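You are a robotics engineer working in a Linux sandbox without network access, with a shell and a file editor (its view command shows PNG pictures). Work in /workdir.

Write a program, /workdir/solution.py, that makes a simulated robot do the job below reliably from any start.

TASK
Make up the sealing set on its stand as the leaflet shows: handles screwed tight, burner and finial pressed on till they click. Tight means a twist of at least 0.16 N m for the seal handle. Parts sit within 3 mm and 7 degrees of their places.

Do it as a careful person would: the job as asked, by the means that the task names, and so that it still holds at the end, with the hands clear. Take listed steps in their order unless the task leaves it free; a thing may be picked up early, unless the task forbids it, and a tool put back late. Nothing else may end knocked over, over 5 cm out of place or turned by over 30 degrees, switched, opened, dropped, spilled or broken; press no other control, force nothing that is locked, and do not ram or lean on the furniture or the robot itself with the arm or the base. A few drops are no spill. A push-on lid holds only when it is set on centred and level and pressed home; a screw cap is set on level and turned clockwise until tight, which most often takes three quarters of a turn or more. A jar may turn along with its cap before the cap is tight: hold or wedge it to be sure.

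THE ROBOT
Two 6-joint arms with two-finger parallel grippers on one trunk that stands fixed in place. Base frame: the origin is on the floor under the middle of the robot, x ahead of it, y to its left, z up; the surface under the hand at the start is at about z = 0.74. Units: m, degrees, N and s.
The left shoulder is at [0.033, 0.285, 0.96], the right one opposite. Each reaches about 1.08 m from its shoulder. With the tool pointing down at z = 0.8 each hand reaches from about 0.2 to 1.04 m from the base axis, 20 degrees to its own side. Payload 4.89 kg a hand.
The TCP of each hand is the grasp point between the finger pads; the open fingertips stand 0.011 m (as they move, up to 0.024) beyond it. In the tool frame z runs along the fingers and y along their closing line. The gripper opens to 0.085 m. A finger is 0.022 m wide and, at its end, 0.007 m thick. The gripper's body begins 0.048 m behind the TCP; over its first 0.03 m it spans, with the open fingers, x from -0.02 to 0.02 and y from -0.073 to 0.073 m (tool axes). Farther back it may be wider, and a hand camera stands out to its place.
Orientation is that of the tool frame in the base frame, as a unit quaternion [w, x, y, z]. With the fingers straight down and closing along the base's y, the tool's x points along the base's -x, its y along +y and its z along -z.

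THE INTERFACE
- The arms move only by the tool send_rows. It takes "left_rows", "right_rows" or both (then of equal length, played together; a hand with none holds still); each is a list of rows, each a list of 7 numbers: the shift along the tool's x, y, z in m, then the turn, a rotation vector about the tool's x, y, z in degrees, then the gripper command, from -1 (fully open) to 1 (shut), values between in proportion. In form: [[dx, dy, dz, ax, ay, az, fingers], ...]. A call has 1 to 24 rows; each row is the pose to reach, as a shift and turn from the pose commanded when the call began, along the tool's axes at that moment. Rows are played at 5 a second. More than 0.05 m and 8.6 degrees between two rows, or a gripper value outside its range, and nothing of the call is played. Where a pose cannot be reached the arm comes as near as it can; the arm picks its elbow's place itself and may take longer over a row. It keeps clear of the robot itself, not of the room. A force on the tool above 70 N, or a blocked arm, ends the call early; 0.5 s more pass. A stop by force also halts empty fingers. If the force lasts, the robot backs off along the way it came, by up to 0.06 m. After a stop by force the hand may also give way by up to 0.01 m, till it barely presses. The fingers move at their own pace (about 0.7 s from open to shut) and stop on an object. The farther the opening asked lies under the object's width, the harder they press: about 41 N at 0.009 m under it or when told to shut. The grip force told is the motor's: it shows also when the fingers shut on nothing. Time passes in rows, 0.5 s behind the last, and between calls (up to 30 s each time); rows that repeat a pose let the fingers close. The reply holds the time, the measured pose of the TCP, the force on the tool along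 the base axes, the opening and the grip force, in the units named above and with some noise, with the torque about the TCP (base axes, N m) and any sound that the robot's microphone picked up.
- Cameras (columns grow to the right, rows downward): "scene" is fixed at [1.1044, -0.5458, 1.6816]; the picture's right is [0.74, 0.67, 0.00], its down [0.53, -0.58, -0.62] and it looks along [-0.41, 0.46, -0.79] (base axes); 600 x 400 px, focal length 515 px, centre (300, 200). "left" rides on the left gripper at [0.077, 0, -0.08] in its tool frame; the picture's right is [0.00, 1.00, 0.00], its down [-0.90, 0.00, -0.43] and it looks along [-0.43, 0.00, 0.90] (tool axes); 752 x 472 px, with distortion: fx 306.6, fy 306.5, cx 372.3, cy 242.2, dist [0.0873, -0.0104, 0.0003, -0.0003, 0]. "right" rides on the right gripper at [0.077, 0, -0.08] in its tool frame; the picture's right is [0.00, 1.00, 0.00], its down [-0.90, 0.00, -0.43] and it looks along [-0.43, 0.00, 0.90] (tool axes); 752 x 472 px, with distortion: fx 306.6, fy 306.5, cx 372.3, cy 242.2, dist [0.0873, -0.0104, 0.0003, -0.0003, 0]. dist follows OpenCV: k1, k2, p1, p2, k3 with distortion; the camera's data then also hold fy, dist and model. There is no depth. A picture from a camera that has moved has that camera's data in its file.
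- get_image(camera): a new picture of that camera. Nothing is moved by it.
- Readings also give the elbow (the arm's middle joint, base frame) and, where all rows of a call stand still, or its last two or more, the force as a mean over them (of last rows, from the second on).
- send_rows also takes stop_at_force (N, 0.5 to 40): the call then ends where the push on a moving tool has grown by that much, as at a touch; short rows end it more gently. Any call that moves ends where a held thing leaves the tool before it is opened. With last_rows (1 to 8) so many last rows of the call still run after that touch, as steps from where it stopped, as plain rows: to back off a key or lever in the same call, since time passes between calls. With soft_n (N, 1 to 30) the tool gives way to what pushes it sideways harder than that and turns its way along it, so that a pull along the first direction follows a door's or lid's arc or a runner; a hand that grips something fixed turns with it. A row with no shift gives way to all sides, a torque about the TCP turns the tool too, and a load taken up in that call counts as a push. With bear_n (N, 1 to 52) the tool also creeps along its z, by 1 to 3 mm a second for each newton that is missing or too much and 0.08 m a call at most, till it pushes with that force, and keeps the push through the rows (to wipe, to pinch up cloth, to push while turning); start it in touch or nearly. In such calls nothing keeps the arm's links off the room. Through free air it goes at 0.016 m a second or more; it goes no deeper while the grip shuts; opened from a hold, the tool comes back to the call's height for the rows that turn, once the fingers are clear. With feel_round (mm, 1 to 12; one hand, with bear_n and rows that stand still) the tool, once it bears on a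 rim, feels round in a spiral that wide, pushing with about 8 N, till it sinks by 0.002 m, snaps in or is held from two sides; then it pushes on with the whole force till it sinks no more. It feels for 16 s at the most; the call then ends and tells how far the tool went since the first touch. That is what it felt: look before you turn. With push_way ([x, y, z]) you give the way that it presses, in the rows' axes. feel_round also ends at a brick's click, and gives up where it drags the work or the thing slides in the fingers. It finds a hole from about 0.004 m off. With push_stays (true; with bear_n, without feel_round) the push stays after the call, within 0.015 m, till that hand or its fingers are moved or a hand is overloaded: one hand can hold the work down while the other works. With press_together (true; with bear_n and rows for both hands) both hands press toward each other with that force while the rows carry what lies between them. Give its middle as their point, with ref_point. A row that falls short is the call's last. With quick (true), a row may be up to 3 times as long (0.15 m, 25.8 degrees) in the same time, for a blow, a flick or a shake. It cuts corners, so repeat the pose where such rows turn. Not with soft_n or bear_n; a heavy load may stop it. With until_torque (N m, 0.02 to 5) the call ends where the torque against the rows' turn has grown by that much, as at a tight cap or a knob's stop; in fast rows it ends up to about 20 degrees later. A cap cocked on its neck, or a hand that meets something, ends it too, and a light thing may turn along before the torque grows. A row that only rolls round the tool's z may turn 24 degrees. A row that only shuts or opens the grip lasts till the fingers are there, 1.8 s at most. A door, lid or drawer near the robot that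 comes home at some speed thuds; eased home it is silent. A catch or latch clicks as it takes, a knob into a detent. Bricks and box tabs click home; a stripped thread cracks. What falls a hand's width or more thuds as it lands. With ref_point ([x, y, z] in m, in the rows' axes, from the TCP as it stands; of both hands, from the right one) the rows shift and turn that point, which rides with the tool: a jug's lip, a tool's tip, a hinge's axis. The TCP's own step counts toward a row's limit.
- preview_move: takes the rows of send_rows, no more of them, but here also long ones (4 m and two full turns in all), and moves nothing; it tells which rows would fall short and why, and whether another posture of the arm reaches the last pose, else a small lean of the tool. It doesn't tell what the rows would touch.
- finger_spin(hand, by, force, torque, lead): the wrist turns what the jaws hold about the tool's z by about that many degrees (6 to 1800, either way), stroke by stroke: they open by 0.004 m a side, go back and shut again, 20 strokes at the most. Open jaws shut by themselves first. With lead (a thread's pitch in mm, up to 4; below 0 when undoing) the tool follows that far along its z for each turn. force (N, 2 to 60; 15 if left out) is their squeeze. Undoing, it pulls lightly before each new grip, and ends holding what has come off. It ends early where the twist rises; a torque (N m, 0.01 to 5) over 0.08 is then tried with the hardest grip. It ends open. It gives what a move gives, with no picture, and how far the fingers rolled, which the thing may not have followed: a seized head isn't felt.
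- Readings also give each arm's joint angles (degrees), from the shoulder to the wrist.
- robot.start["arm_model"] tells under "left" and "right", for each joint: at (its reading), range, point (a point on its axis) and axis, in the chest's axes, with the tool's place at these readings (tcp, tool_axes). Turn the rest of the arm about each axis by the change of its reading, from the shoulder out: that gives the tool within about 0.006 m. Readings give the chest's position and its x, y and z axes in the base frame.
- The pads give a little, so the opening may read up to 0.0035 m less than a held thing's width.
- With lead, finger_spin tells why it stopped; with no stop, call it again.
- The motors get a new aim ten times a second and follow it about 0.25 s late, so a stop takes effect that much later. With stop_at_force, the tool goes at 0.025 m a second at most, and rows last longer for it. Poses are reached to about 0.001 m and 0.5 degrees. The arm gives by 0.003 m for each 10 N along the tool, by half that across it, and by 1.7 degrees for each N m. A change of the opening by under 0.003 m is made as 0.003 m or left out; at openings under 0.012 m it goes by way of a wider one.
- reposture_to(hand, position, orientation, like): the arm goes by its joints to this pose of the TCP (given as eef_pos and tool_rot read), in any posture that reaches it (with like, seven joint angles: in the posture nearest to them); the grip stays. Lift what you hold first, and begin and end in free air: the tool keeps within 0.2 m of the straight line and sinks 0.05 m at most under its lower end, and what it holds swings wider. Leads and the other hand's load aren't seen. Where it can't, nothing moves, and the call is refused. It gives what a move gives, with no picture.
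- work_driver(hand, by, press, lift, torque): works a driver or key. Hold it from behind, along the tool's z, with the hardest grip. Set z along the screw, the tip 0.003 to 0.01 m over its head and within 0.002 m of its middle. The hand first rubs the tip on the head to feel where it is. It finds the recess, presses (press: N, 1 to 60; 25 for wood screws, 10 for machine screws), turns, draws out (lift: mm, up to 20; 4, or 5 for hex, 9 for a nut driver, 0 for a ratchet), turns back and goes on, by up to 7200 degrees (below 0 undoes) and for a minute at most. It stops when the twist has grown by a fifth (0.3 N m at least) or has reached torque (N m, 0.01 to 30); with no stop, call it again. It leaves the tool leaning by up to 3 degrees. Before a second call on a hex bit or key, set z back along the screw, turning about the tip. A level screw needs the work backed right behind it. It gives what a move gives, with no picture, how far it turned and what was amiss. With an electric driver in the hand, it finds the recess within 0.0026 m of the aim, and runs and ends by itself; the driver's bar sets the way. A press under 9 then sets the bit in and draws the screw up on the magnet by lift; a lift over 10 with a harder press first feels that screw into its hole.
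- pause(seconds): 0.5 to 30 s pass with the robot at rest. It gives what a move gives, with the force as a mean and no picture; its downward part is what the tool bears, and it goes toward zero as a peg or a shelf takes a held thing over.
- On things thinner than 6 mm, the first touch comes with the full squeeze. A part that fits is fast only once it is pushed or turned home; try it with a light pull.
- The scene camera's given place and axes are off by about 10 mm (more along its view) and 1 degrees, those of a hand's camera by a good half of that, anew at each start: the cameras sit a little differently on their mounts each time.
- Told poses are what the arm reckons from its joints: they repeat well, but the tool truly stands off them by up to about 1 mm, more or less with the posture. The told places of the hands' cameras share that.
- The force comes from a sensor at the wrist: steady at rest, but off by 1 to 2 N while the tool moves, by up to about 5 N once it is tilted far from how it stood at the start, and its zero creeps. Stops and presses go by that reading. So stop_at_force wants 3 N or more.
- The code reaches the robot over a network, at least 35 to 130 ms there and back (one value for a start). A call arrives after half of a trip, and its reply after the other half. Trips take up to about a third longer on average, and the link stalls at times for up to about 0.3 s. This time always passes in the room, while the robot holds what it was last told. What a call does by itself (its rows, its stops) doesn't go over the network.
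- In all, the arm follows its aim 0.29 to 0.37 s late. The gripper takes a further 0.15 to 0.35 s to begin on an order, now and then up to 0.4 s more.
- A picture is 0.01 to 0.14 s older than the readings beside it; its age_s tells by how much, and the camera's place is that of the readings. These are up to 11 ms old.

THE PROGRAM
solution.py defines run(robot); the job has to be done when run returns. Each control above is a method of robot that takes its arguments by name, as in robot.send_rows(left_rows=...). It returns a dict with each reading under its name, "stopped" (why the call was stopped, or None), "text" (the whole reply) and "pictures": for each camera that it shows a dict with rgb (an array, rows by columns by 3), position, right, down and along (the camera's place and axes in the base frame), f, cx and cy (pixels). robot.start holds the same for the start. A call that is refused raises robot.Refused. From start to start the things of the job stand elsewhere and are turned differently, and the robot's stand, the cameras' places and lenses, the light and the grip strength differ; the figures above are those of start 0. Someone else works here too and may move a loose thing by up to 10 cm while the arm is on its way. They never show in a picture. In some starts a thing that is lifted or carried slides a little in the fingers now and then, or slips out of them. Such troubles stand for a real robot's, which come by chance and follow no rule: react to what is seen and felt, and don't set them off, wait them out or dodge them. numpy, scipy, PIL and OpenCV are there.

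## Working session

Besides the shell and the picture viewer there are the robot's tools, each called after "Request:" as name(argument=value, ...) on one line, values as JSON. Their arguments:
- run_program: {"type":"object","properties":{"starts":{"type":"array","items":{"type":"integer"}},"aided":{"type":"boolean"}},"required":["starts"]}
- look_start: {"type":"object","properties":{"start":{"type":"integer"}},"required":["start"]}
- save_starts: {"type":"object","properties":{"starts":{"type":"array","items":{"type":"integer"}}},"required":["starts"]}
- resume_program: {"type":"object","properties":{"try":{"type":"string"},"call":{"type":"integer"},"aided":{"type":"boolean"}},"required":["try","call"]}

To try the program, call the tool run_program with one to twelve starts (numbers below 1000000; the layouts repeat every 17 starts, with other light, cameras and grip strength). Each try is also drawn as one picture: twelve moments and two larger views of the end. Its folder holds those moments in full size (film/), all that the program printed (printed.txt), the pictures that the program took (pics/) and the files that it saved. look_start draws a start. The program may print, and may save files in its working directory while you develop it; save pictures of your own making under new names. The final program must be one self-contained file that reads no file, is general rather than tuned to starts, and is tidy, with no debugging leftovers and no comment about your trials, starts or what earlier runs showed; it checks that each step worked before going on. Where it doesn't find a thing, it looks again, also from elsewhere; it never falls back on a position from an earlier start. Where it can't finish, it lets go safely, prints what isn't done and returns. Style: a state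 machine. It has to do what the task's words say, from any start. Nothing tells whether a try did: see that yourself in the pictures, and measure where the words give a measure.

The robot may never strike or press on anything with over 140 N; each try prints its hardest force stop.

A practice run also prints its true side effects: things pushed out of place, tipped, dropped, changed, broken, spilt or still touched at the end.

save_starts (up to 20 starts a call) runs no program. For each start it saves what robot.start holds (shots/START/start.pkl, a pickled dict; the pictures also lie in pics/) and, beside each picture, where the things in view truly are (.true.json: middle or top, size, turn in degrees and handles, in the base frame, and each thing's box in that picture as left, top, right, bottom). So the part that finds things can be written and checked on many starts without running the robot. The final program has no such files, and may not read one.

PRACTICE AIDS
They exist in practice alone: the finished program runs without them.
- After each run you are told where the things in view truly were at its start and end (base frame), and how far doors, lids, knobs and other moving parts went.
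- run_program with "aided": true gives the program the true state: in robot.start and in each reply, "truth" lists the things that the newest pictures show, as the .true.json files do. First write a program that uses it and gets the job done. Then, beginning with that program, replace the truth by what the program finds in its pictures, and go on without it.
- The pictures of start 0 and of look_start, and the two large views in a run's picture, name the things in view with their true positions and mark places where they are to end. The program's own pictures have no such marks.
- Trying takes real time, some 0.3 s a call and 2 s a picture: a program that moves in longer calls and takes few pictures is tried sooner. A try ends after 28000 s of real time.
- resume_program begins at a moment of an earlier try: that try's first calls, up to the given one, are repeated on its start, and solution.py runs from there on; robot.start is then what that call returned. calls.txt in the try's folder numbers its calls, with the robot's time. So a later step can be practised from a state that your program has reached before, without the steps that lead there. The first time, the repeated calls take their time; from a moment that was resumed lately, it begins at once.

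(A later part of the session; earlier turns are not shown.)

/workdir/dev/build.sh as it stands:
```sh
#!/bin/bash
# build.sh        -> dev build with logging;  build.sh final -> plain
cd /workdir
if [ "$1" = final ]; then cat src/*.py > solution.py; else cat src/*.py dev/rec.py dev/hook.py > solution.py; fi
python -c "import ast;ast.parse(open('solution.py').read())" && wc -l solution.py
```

```bash
cd /workdir && cat src/e_world.py src/f_plan.py
```

```text
# ---------------------------------------------------------------- what is on the table

class World:
    """The stand, trays and leaflet, the loose parts, and the steps with the parts that are on the stand. refuted are
    parts that a close look did not bear out; shunned are poses of the tool in which the present step went wrong."""

    def __init__(self):
        self.fixtures, self.loose, self.steps = {}, [], leaflet_steps()
        self.refuted, self.shunned = [], []

    @property
    def stand(self):
        return self.fixtures['stand']

    @property
    def seal_tray(self):
        return self.fixtures['seal tray']

    @property
    def mounted(self):
        return [step.part for step in self.steps if step.part]

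    def things(self, apart=None):
        return [thing for thing in [*self.fixtures.values(), *self.loose, *self.mounted] if thing is not apart]

    def missing(self):
        return Counter(step.kind for step in self.steps if not step.part) - Counter(part.kind for part in self.loose)

    def floor(self, points):
        """The height of the level surface under each point."""
        heights = np.full(len(points), TABLE_Z)
        for kind in FLOORS.keys() & self.fixtures.keys():
            thing = self.fixtures[kind]
            over = (np.abs(thing.pose.into(points)[:, :2]) < thing.shape.high[:2]).all(axis=1)
            heights[over] = np.maximum(heights[over], TABLE_Z + FLOORS[kind])
        return heights

    def seat(self, step, height):
        """The pose of a step's part with its underside at this height (mm) of the stand."""
        seat = self.stand.pose @ Pose(np.array([*step.place, height]) * MM)
        if step.on and step.on.part:
            seat.p[:2] = step.on.part.pose.out(Z * step.on.part.shape.height)[:2]
        return seat

    def move_stand(self, pose):
        change = pose @ self.stand.pose.inverse()
        for thing in [self.stand, *self.mounted]:
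            thing.pose = change @ thing.pose

    def height_of(self, part):
        return self.stand.pose.into(part.pose.p)[2] / MM

    def refit_stand(self, views):
        """Takes the stand's pose from pictures, also if it has been moved. Returns whether they bear it out."""
        stand = self.stand.at(self.stand.pose)
        share, count = fit(stand, views, self.loose + self.mounted, (2, 2, 1), (0, 0, 1), (4, 2.5, 1.5))
        if share < 0.55 and match(stand, views, 0.13, 45) > 0.4:
            share, count = fit(stand, views, [], (5, 5, 1), (0, 0, 3), (8, 4, 2.5, 1.5))
        if share < 0.55 or count < 40:
            return False
        self.move_stand(stand.pose)
        return True

    def fit_seated(self, part, views, apart=None, rise_mm=2.5):
        """Fits a part that stands upright in its place on the stand, and returns its likeness."""
        others = self.things(apart or part)
        fit(part, views, others, (0.5, 0.5, rise_mm), (0, 0, part.shape.square), (5, 2.5, 1.5))
        return likeness(part, views, others)

    def find_tray(self, kind, views, near, within=0.11):
        """Looks for a tray round a place. Returns whether its rim is clearly seen."""
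        tray = Thing(kind, flat_pose(*near[:2], TABLE_Z))
        if match(tray, views, within, 45) < 0.35:
            return False
        sure = fit(tray, views, self.loose, (3, 3, 0), (0, 0, 1.5), (4, 2.5, 1.5))[0] > 0.55
        if sure or kind not in self.fixtures:
            self.fixtures[kind] = tray
        return sure

    def find_leaflet(self, views):
        """The leaflet leans back behind the seal tray."""
        behind = Pose((-0.16, 0, 0), turn(Z, 90) @ turn(X, 90 - LEAFLET_LEAN))
        leaflet = self.fixtures['leaflet'] = Thing('leaflet', self.seal_tray.pose @ behind)
        match_leaflet(leaflet, views, 0.12, 10)
        fit(leaflet, views, [], (6, 6, 0), (0, 0, 2), (5, 3, 2))

    def settle(self, part, views, shift_mm=2, others=None):
        """Fits a loose part as it rests on a level floor, or as it leans if that fits clearly better. Returns its
        likeness."""
        others = self.things(part) if others is None else others
        turns = part.shape.square or 10 < part.tilt < 170
        fit(part, views, others, (shift_mm, shift_mm, 0), (0, 0, 10 * turns), (2 * shift_mm, 3, 2, 1.5))
        level = likeness(part, views, others)
        if level and len(views) > 1:
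            leaning = part.at(part.pose)
            fit(leaning, views, others, (1, 1, 1), (4, 4, 2 * turns), (4, 2.5, 1.5))
            better = likeness(leaning, views, others) or 0
            if better > level + 0.12 and angle_between(leaning.axis, part.axis) > 3:
                part.pose = leaning.pose
                return better
        return level

    def overlaps(self, part):
        return any(length(other.middle - part.middle) < other.shape.size + part.shape.size
                   and other.distance(part.inside).min() < 0 for other in [self.stand, *self.loose, *self.mounted])

    def search(self, *areas):
        """Looks for the missing parts in areas, each given by its middle and pictures of it: first for clear standing
        ones, then for all."""
        grids, centres = [], cKDTree([centre[:2] for centre, _ in areas])
        for centre, _ in areas:
            spots = grid_of(centre, 0.26, 2 * MM)
            spots[:, 2] = self.floor(spots)
            grids.append(spots[np.linalg.norm((spots - centre)[:, :2], axis=1) < centres.query(spots[:, :2])[0] + 0.07])
        for attitudes, least in (((False,), 0.62), ((False, True), 0.5)):
            candidates = []
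            for (kind, count), lying in itertools.product(self.missing().items(), attitudes):
                for spots, (_, views) in zip(grids, areas):
                    tried = []
                    for score, part in guesses(kind, views, spots, lying):
                        if len(tried) > count + 4 or score < least - 0.3:
                            break
                        if not self.overlaps(part) and not any(part.is_near(other) for other in tried):
                            bold = part.shape.material in ('red', 'green', 'blue')
                            quality = (score + (self.settle(part, views) or 0)) / 2 + 0.08 * bold
                            candidates.append((quality - 0.1 * sum(map(part.is_near, self.refuted)), part))
                            tried.append(part)
            for quality, part in sorted(candidates, key=lambda entry: -entry[0]):
                if quality > least and self.missing()[part.kind] and not self.overlaps(part):
                    self.loose.append(part)

    def review(self, views, centre, radius):
        """Refits the loose parts near a place, and returns those that are no longer where they were."""
        gone = []
        for part in self.loose:
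            if length((part.middle - centre)[:2]) < radius and part not in views[0].carried:
                seen = part.at(part.pose)
                like = self.settle(seen, views, 2.5, self.things(part))
                if like is not None and like < 0.2:
                    gone.append(part)
                elif like is not None and like > 0.55:
                    part.pose = seen.pose
        return gone


MARGIN = 15 * MM
LINK_SHARES = np.linspace(0, 1, 14)[:, None, None]
LINK_RADII = np.array([(0.042, 0.072, 0.072, 0.072, 0.09, 0.09)] + [(0.042, 0.046, 0.046, 0.05, 0.062, 0.06)] * 13)


class Room:
    """The space that the things leave free, apart from the part that is being handled. Gaps count up to MARGIN."""

    def __init__(self, world, apart=None):
        self.world = world
        cloud = np.vstack([thing.skin for thing in world.things(apart)])
        self.cloud = cloud[np.argsort(cloud[:, 2])]
        self.heights = self.cloud[:, 2].copy()
        self.tree = cKDTree(self.cloud)

    def hand_gap(self, tool, opening, shifts=((0, 0, 0),)):
        """The gap under the hand at a pose, and round it at shifts from that pose."""
        hand = gripper(opening)
        corners = tool.out(hand.corners)
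        gap = min((corners[:, 2] - self.world.floor(corners)).min(), MARGIN)
        if gap <= 0:
            return gap
        low, high = hand.corners.min(axis=0) - MARGIN, hand.corners.max(axis=0) + MARGIN
        for shift in shifts:
            local = tool.shifted(shift).into(
                self.cloud[np.searchsorted(self.heights, corners[:, 2].min() + shift[2] - MARGIN):])
            gap = min(gap, hand.distance(local[((local > low) & (local < high)).all(axis=1)]))
            if gap <= 0:
                break
        return gap

    def arm_gap(self, joints):
        middles = joints[:-1] + LINK_SHARES * np.diff(joints, axis=0)
        free = np.minimum(self.tree.query(middles, distance_upper_bound=0.11)[0], middles[..., 2] - TABLE_Z)
        return min((free - LINK_RADII).min(), MARGIN)

    def part_gap(self, skin):
        return min(self.tree.query(skin, distance_upper_bound=MARGIN)[0].min(),
                   (skin[:, 2] - self.world.floor(skin)).min(), MARGIN)

    def gap(self, hand, tool, load):
        """The least gap round the arm, the hand and the points of its load (tool frame); below zero out of reach."""
        arm = posture(hand.side, tool)
        if arm is None:
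            return -1.0
        return min(self.arm_gap(arm[1]), self.hand_gap(tool, hand.opening),
                   self.hand_gap(tool, hand.asked) if load is None else self.part_gap(tool.out(load)))

    def is_clear(self, hand, start, goal, load, margin):
        at, distance, degrees = between(hand.side, start, goal)
        shares = np.linspace(0, 1, int(distance / 0.012 + degrees / 7) + 2)
        return all(self.gap(hand, at(share), load) >= margin for share in shares)

    def route(self, hand, goal, load=None):
        """Waypoints up, across and down to the goal. An empty hand crosses above the height of any loose part."""
        start = hand.aim
        if self.gap(hand, goal, load) < 0:
            raise Trouble(f'there is no room for the {hand.side} arm')
        margins = [min(self.gap(hand, pose, load) - 2 * MM, 3 * MM) for pose in (start, goal)]
        lowest = max(min(start.p[2], goal.p[2]), TABLE_Z + 0.125 if load is None else 0)
        for height in np.arange(lowest, 1.25, 0.015):
            up, across = (within_reach(hand.side, pose.raised(height)) for pose in (start, goal))
            if (self.is_clear(hand, up, across, load, 0.8 * MARGIN) and self.is_clear(hand, start, up, load, margins[0])
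                    and self.is_clear(hand, across, goal, load, margins[1])):
                return up, across, goal
        raise Trouble(f'there is no free way for the {hand.side} arm')


# ---------------------------------------------------------------- planning

PITCHES = (0, 15, -15, 30, -30, 45, -45, 60, -60, 90, -90, 135, -135, 180)
SWEEP = np.array([0, 12, 25, 45, 70, 100]) * MM
STEEPEST = 56


@dataclass
class Grasp:
    """The tool's pose in the part's frame, the width held, and the opening with which the fingers come and go."""
    tool: Pose
    width: float
    opening: float
    cost: float = 0.0


def grasp_at(tip, pitch, width, play=4.5 * MM, cost=0.0):
    R = tool_axes(0, pitch)
    return Grasp(Pose(tip - R[:, 2] * fingertip(width), R), width, width + 2 * play, cost)


@cache
def work_grasps(kind):
    """The ways to hold a part to screw or press it on: from straight above, or leaning for a longer reach."""
    height, width = np.multiply(SHAPES[kind].work, MM)
    return [grasp_at(Z * (height + 11 * MM * np.sin(np.radians(abs(pitch)))), pitch, width, 3.7 * MM * (width > 0),
                     abs(pitch) / 4) for pitch in (0, 8, -8, 15, -15, 22, -22)]


@cache
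def grasps(kind):
    """The ways to hold a part across its axis, the best first."""
    shape, found = SHAPES[kind], []
    for (low, high, width, cost), pitch in itertools.product(shape.grips, PITCHES):
        axis = np.outer(np.arange(low + 0.25, high, 0.5), Z) * MM
        for across, height in itertools.product(range(-12, 13, 3), np.arange(low - 8, high + 8, 2 + (high > 70) * 3)):
            tip = np.array([across, 0, height]) * MM
            off_axis = np.clip(across, -4.5, 4.5) if shape.square and width > 10 and abs(pitch) == 45 else 0
            stretch = axis + off_axis * MM * X
            x, _, z = Pose(tip, tool_axes(0, pitch)).into(stretch).T / MM
            touched = (np.abs(x) < 8.5) & (z < -1) & (z > -35)
            cover = touched.sum() / 2
            if cover < 4:
                continue
            lever = abs(stretch[touched, 2].mean() - shape.middle[2]) / MM
            merit = (cost + max(12 - cover, 0) ** 2 / 14 + (35 - cover) / 25 + lever / 30
                     + (abs(x[touched].mean()) + abs(off_axis)) / 3)
            for play, extra in ((4.5 * MM, 0), (2.5 * MM, 2)):
                grasp = grasp_at(tip, pitch, width * MM, play, merit + extra)
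                skin = grasp.tool.into(shape.skin[::2])
                if (gripper(grasp.width + 2 * MM).distance(skin) > 0.5 * MM
                        and gripper(grasp.opening).distance(np.vstack([skin + Z * by for by in SWEEP[:4]])) > 2 * MM):
                    found.append(grasp)
    return sorted(found, key=lambda grasp: grasp.cost)


def equivalents(shape, pose, either_end=False):
    """The poses in which a part looks the same as in this one."""
    axis = pose.R[:, 2]
    lying = abs(axis[2]) < 0.9
    if lying and not shape.square:
        level = unit(cross(Z, axis))
        pose = Pose(pose.p, np.c_[cross(level, axis), level, axis])
    ends = [pose, pose @ Pose(Z * shape.height, turn(X, 180))] if either_end and shape.reversible else [pose]
    turns = np.arange(0, 360, 90 if shape.square else 10 if lying else 15)
    return [end @ flat_pose(0, 0, 0, degrees) for end in ends for degrees in turns]


def crowding(gap):
    return np.inf if gap < 1.2 * MM else max(6 - gap / MM, 0) ** 2 / 5


def best_way(room, hand, poses, grasp, limit=np.inf):
    """Of the poses that a part may have, the one at which the hand comes and goes best with this grasp: its cost and
    the pose, or None if all cost more than limit."""
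    leans = np.degrees(np.arccos(np.clip([-pose.R[2] @ grasp.tool.R[:, 2] for pose in poses], -1, 1)))
    best = None
    for k in np.argsort(leans):
        cost, tool = leans[k] / 12, poses[k] @ grasp.tool
        if leans[k] > STEEPEST or cost >= limit:
            break
        if cost + crowding(room.hand_gap(tool, grasp.width, ())) >= limit or not (arm := posture(hand.side, tool)):
            continue
        _, _, elbow, _, _, wrist = arm[0]
        cost += max(35 - elbow, 0) / 10 + abs(wrist) / 250 + 3 * sum(map(tool.is_near, room.world.shunned))
        if cost >= limit:
            continue
        back = -tool.R[:, 2]
        arms = [arm, *(posture(hand.side, tool.shifted(way)) for way in (0.06 * Z, 0.06 * back, 0.11 * back))]
        if not all(arms[:3]):
            continue
        gap = room.hand_gap(tool, grasp.opening, np.outer(SWEEP, back))
        if cost + crowding(gap) < limit:
            gap = min(gap, room.hand_gap(tool, grasp.width, np.outer(SWEEP, Z)),
                      *(room.arm_gap(arm[1]) - 8 * MM for arm in arms if arm))
            if cost + crowding(gap) < limit:
                limit = cost + crowding(gap)
                best = limit, poses[k]
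    return best


def stroke_room(room, hand, pose, grasp):
    """How far the hand can turn a part about its axis from this pose: anticlockwise and clockwise."""
    def is_free(degrees):
        tool = pose @ flat_pose(0, 0, 0, degrees) @ grasp.tool
        arm = posture(hand.side, tool)
        return (arm and arm[0][2] > 22 and room.arm_gap(arm[1]) > 8 * MM
                and room.hand_gap(tool, grasp.opening, [-Z * 8 * MM]) > 1.5 * MM)
    return [8 * len(list(itertools.takewhile(is_free, way * np.arange(8, 360, 8)))) for way in (1, -1)]


def best_screwing(room, hand, poses, grasp, limit=np.inf):
    """As best_way, for the pose from which the hand can turn the part farthest."""
    if way := best_way(room, hand, poses, grasp, limit):
        back, on = stroke_room(room, hand, way[1], grasp)
        cost = way[0] + 600 / max(back + on, 1) - 1.7
        for degrees in range(back, -1, -8) if back + on > 60 and cost < limit else ():
            if start := best_way(room, hand, [way[1] @ flat_pose(0, 0, 0, degrees)], grasp):
                return cost, start[1]
    return None


@dataclass
class Move:
    """One move of a part, from pick to goal. If it isn't final, the goal is a free place from which to go on."""
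    cost: float
    hand: Hand
    part: Thing
    grasp: Grasp
    pick: Pose
    goal: Pose
    final: bool


def best_move(room, hand, part, choices, goals, final, limit):
    """The cheapest of the grasps that suits both the part as it is and one of the goals; None if none is under limit."""
    picks = equivalents(part.shape, part.pose, either_end=True)
    best_goal = best_screwing if final and part.kind == 'handle' else best_way
    best = None
    for grasp in choices:
        if grasp.cost >= limit:
            break
        if pick := best_way(room, hand, picks, grasp, limit - grasp.cost):
            if goal := best_goal(room, hand, goals, grasp, limit - grasp.cost - pick[0]):
                limit = grasp.cost + pick[0] + goal[0]
                best = Move(limit, hand, part, grasp, pick[1], goal[1], final)
    return best


def reaches(hand, point, spare=0.0):
    """Whether the hand gets over a point with its fingers straight down."""
    outward = unit((point - shoulder(hand.side)) * [1, 1, 0])
    return all(posture(hand.side, Pose(point + spare * outward + Z * height, tool_axes(bearing(outward))))
               for height in (0.04, 0.16))


def free_spots(world, room, hands, near):
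    """The roomiest level places between the trays or in them that all the hands reach."""
    points = grid_of(world.stand.pose.p, 0.4, 0.02)
    ahead = world.seal_tray.pose.R[:, 0]
    offsets = points - world.stand.pose.p
    points = points[(offsets @ ahead > -0.22) & (offsets @ ahead < 0.12) & (np.abs(offsets @ cross(Z, ahead)) < 0.33)]
    points[:, 2] = world.floor(points)
    space = np.min([room.tree.query(points + Z * height)[0] for height in (0.005, 0.04)], axis=0)
    order = np.argsort(-np.minimum(space, 0.07) + 0.05 * np.linalg.norm(points - near, axis=1))
    spots = []
    for point in points[order[space[order] > 0.03]]:
        if (len(spots) < 3 and all(length(point - spot) > 0.05 for spot in spots)
                and all(reaches(hand, point, 0.02) for hand in hands)):
            spots.append(point)
    return spots


def standing_at(kind, spots):
    return [pose for spot in spots for pose in equivalents(SHAPES[kind], Pose(spot))]


@cache
def slanted_grasps(kind):
    """For either side of the camera, the best grasp at 45 degrees that also clears the floor under the lying part."""
    def cost(grasp):
        corners = grasp.tool.out(gripper(grasp.width).corners)
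        return grasp.cost + crowding(SHAPES[kind].high[0] - (corners[:, 0] * np.sign(grasp.tool.R[0, 2])).max())
    return [min((grasp for grasp in grasps(kind) if angle_between(grasp.tool.R[:, 2], way) < 1), key=cost)
            for way in (tool_axes(0, 45)[:, 2], tool_axes(0, -45)[:, 2])]


def lying_at(room, hand, kind, spots):
    """Poses in which a part lies on a spot so that the hand can then stand it up, and what that would cost."""
    shape, options = SHAPES[kind], []
    rests = [pose for pose in resting_poses(kind, True) if abs(pose.R[2, 2]) < 0.2]
    for spot, rest, grasp in itertools.product(spots, rests[::len(rests) // 8], slanted_grasps(kind)):
        if room.part_gap(rest.shifted(spot + Z * MARGIN).out(shape.skin)) > 8 * MM:
            if way := best_way(room, hand, equivalents(shape, rest.shifted(spot)), grasp):
                options.append((way[0] + grasp.cost + 6, way[1]))
    options = sorted(options, key=lambda option: option[0])[:4]
    return [pose for _, rest in options for pose in equivalents(shape, rest)], options[0][0] if options else np.inf


def plan_step(world, hands, step):
    """Plans to put a part straight on the stand. Failing that, to stand it up or to lay it down in a free place.
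    None if no part can be got at."""
    parts = [(part, Room(world, part)) for part in world.loose if part.kind == step.kind]
    seats = equivalents(SHAPES[step.kind], world.seat(step, step.rest))
    choices = work_grasps(step.kind) if step.kind == 'handle' else grasps(step.kind)
    best = None
    for (part, room), hand in itertools.product(parts, hands):
        switch = 0 if hand is hands[0] else 1.5
        if move := best_move(room, hand, part, choices, seats, True, best.cost - switch if best else 20):
            best, move.cost = move, move.cost + switch
    if best:
        return best
    nearest = min(hands, key=lambda hand: length(shoulder(hand.side) - seats[0].p))
    for (part, room), hand in itertools.product(parts, hands):
        finisher = hand if reaches(hand, seats[0].p) else nearest
        spots = free_spots(world, room, {hand, finisher}, part.middle)
        for goals, later in ((standing_at(step.kind, spots), 0), lying_at(room, finisher, step.kind, spots)):
            if move := best_move(room, hand, part, grasps(step.kind), goals, False, (best.cost if best else 30) - later):
                best, move.cost = move, move.cost + later
    return best


def plan_aside(world, move, held):
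    """Plans to put down a part that is in the fingers."""
    room = Room(world, move.part)
    grasp = Grasp(held.inverse(), move.grasp.width, move.grasp.opening)
    spots = free_spots(world, room, [move.hand], move.hand.aim.p)
    for goals in (standing_at(move.part.kind, spots), lying_at(room, move.hand, move.part.kind, spots)[0]):
        if way := best_way(room, move.hand, goals, grasp):
            return Move(way[0], move.hand, move.part, move.grasp, move.pick, way[1], False)
    raise Trouble('there is no place to put the part down')


def plan_fastening(world, hands, part):
    """The hand and grasp with which to screw or press a part that is set on."""
    room, poses = Room(world, part), equivalents(part.shape, part.pose)
    best_goal = best_screwing if part.kind == 'handle' else best_way
    moves = [Move(way[0] + grasp.cost + 1.5 * switch, hand, part, grasp, way[1], way[1], True)
             for (switch, hand), grasp in itertools.product(enumerate(hands), work_grasps(part.kind))
             if (way := best_goal(room, hand, poses, grasp))]
    if not moves:
        raise Trouble('there is no room to fasten the part')
    return min(moves, key=lambda move: move.cost)
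```

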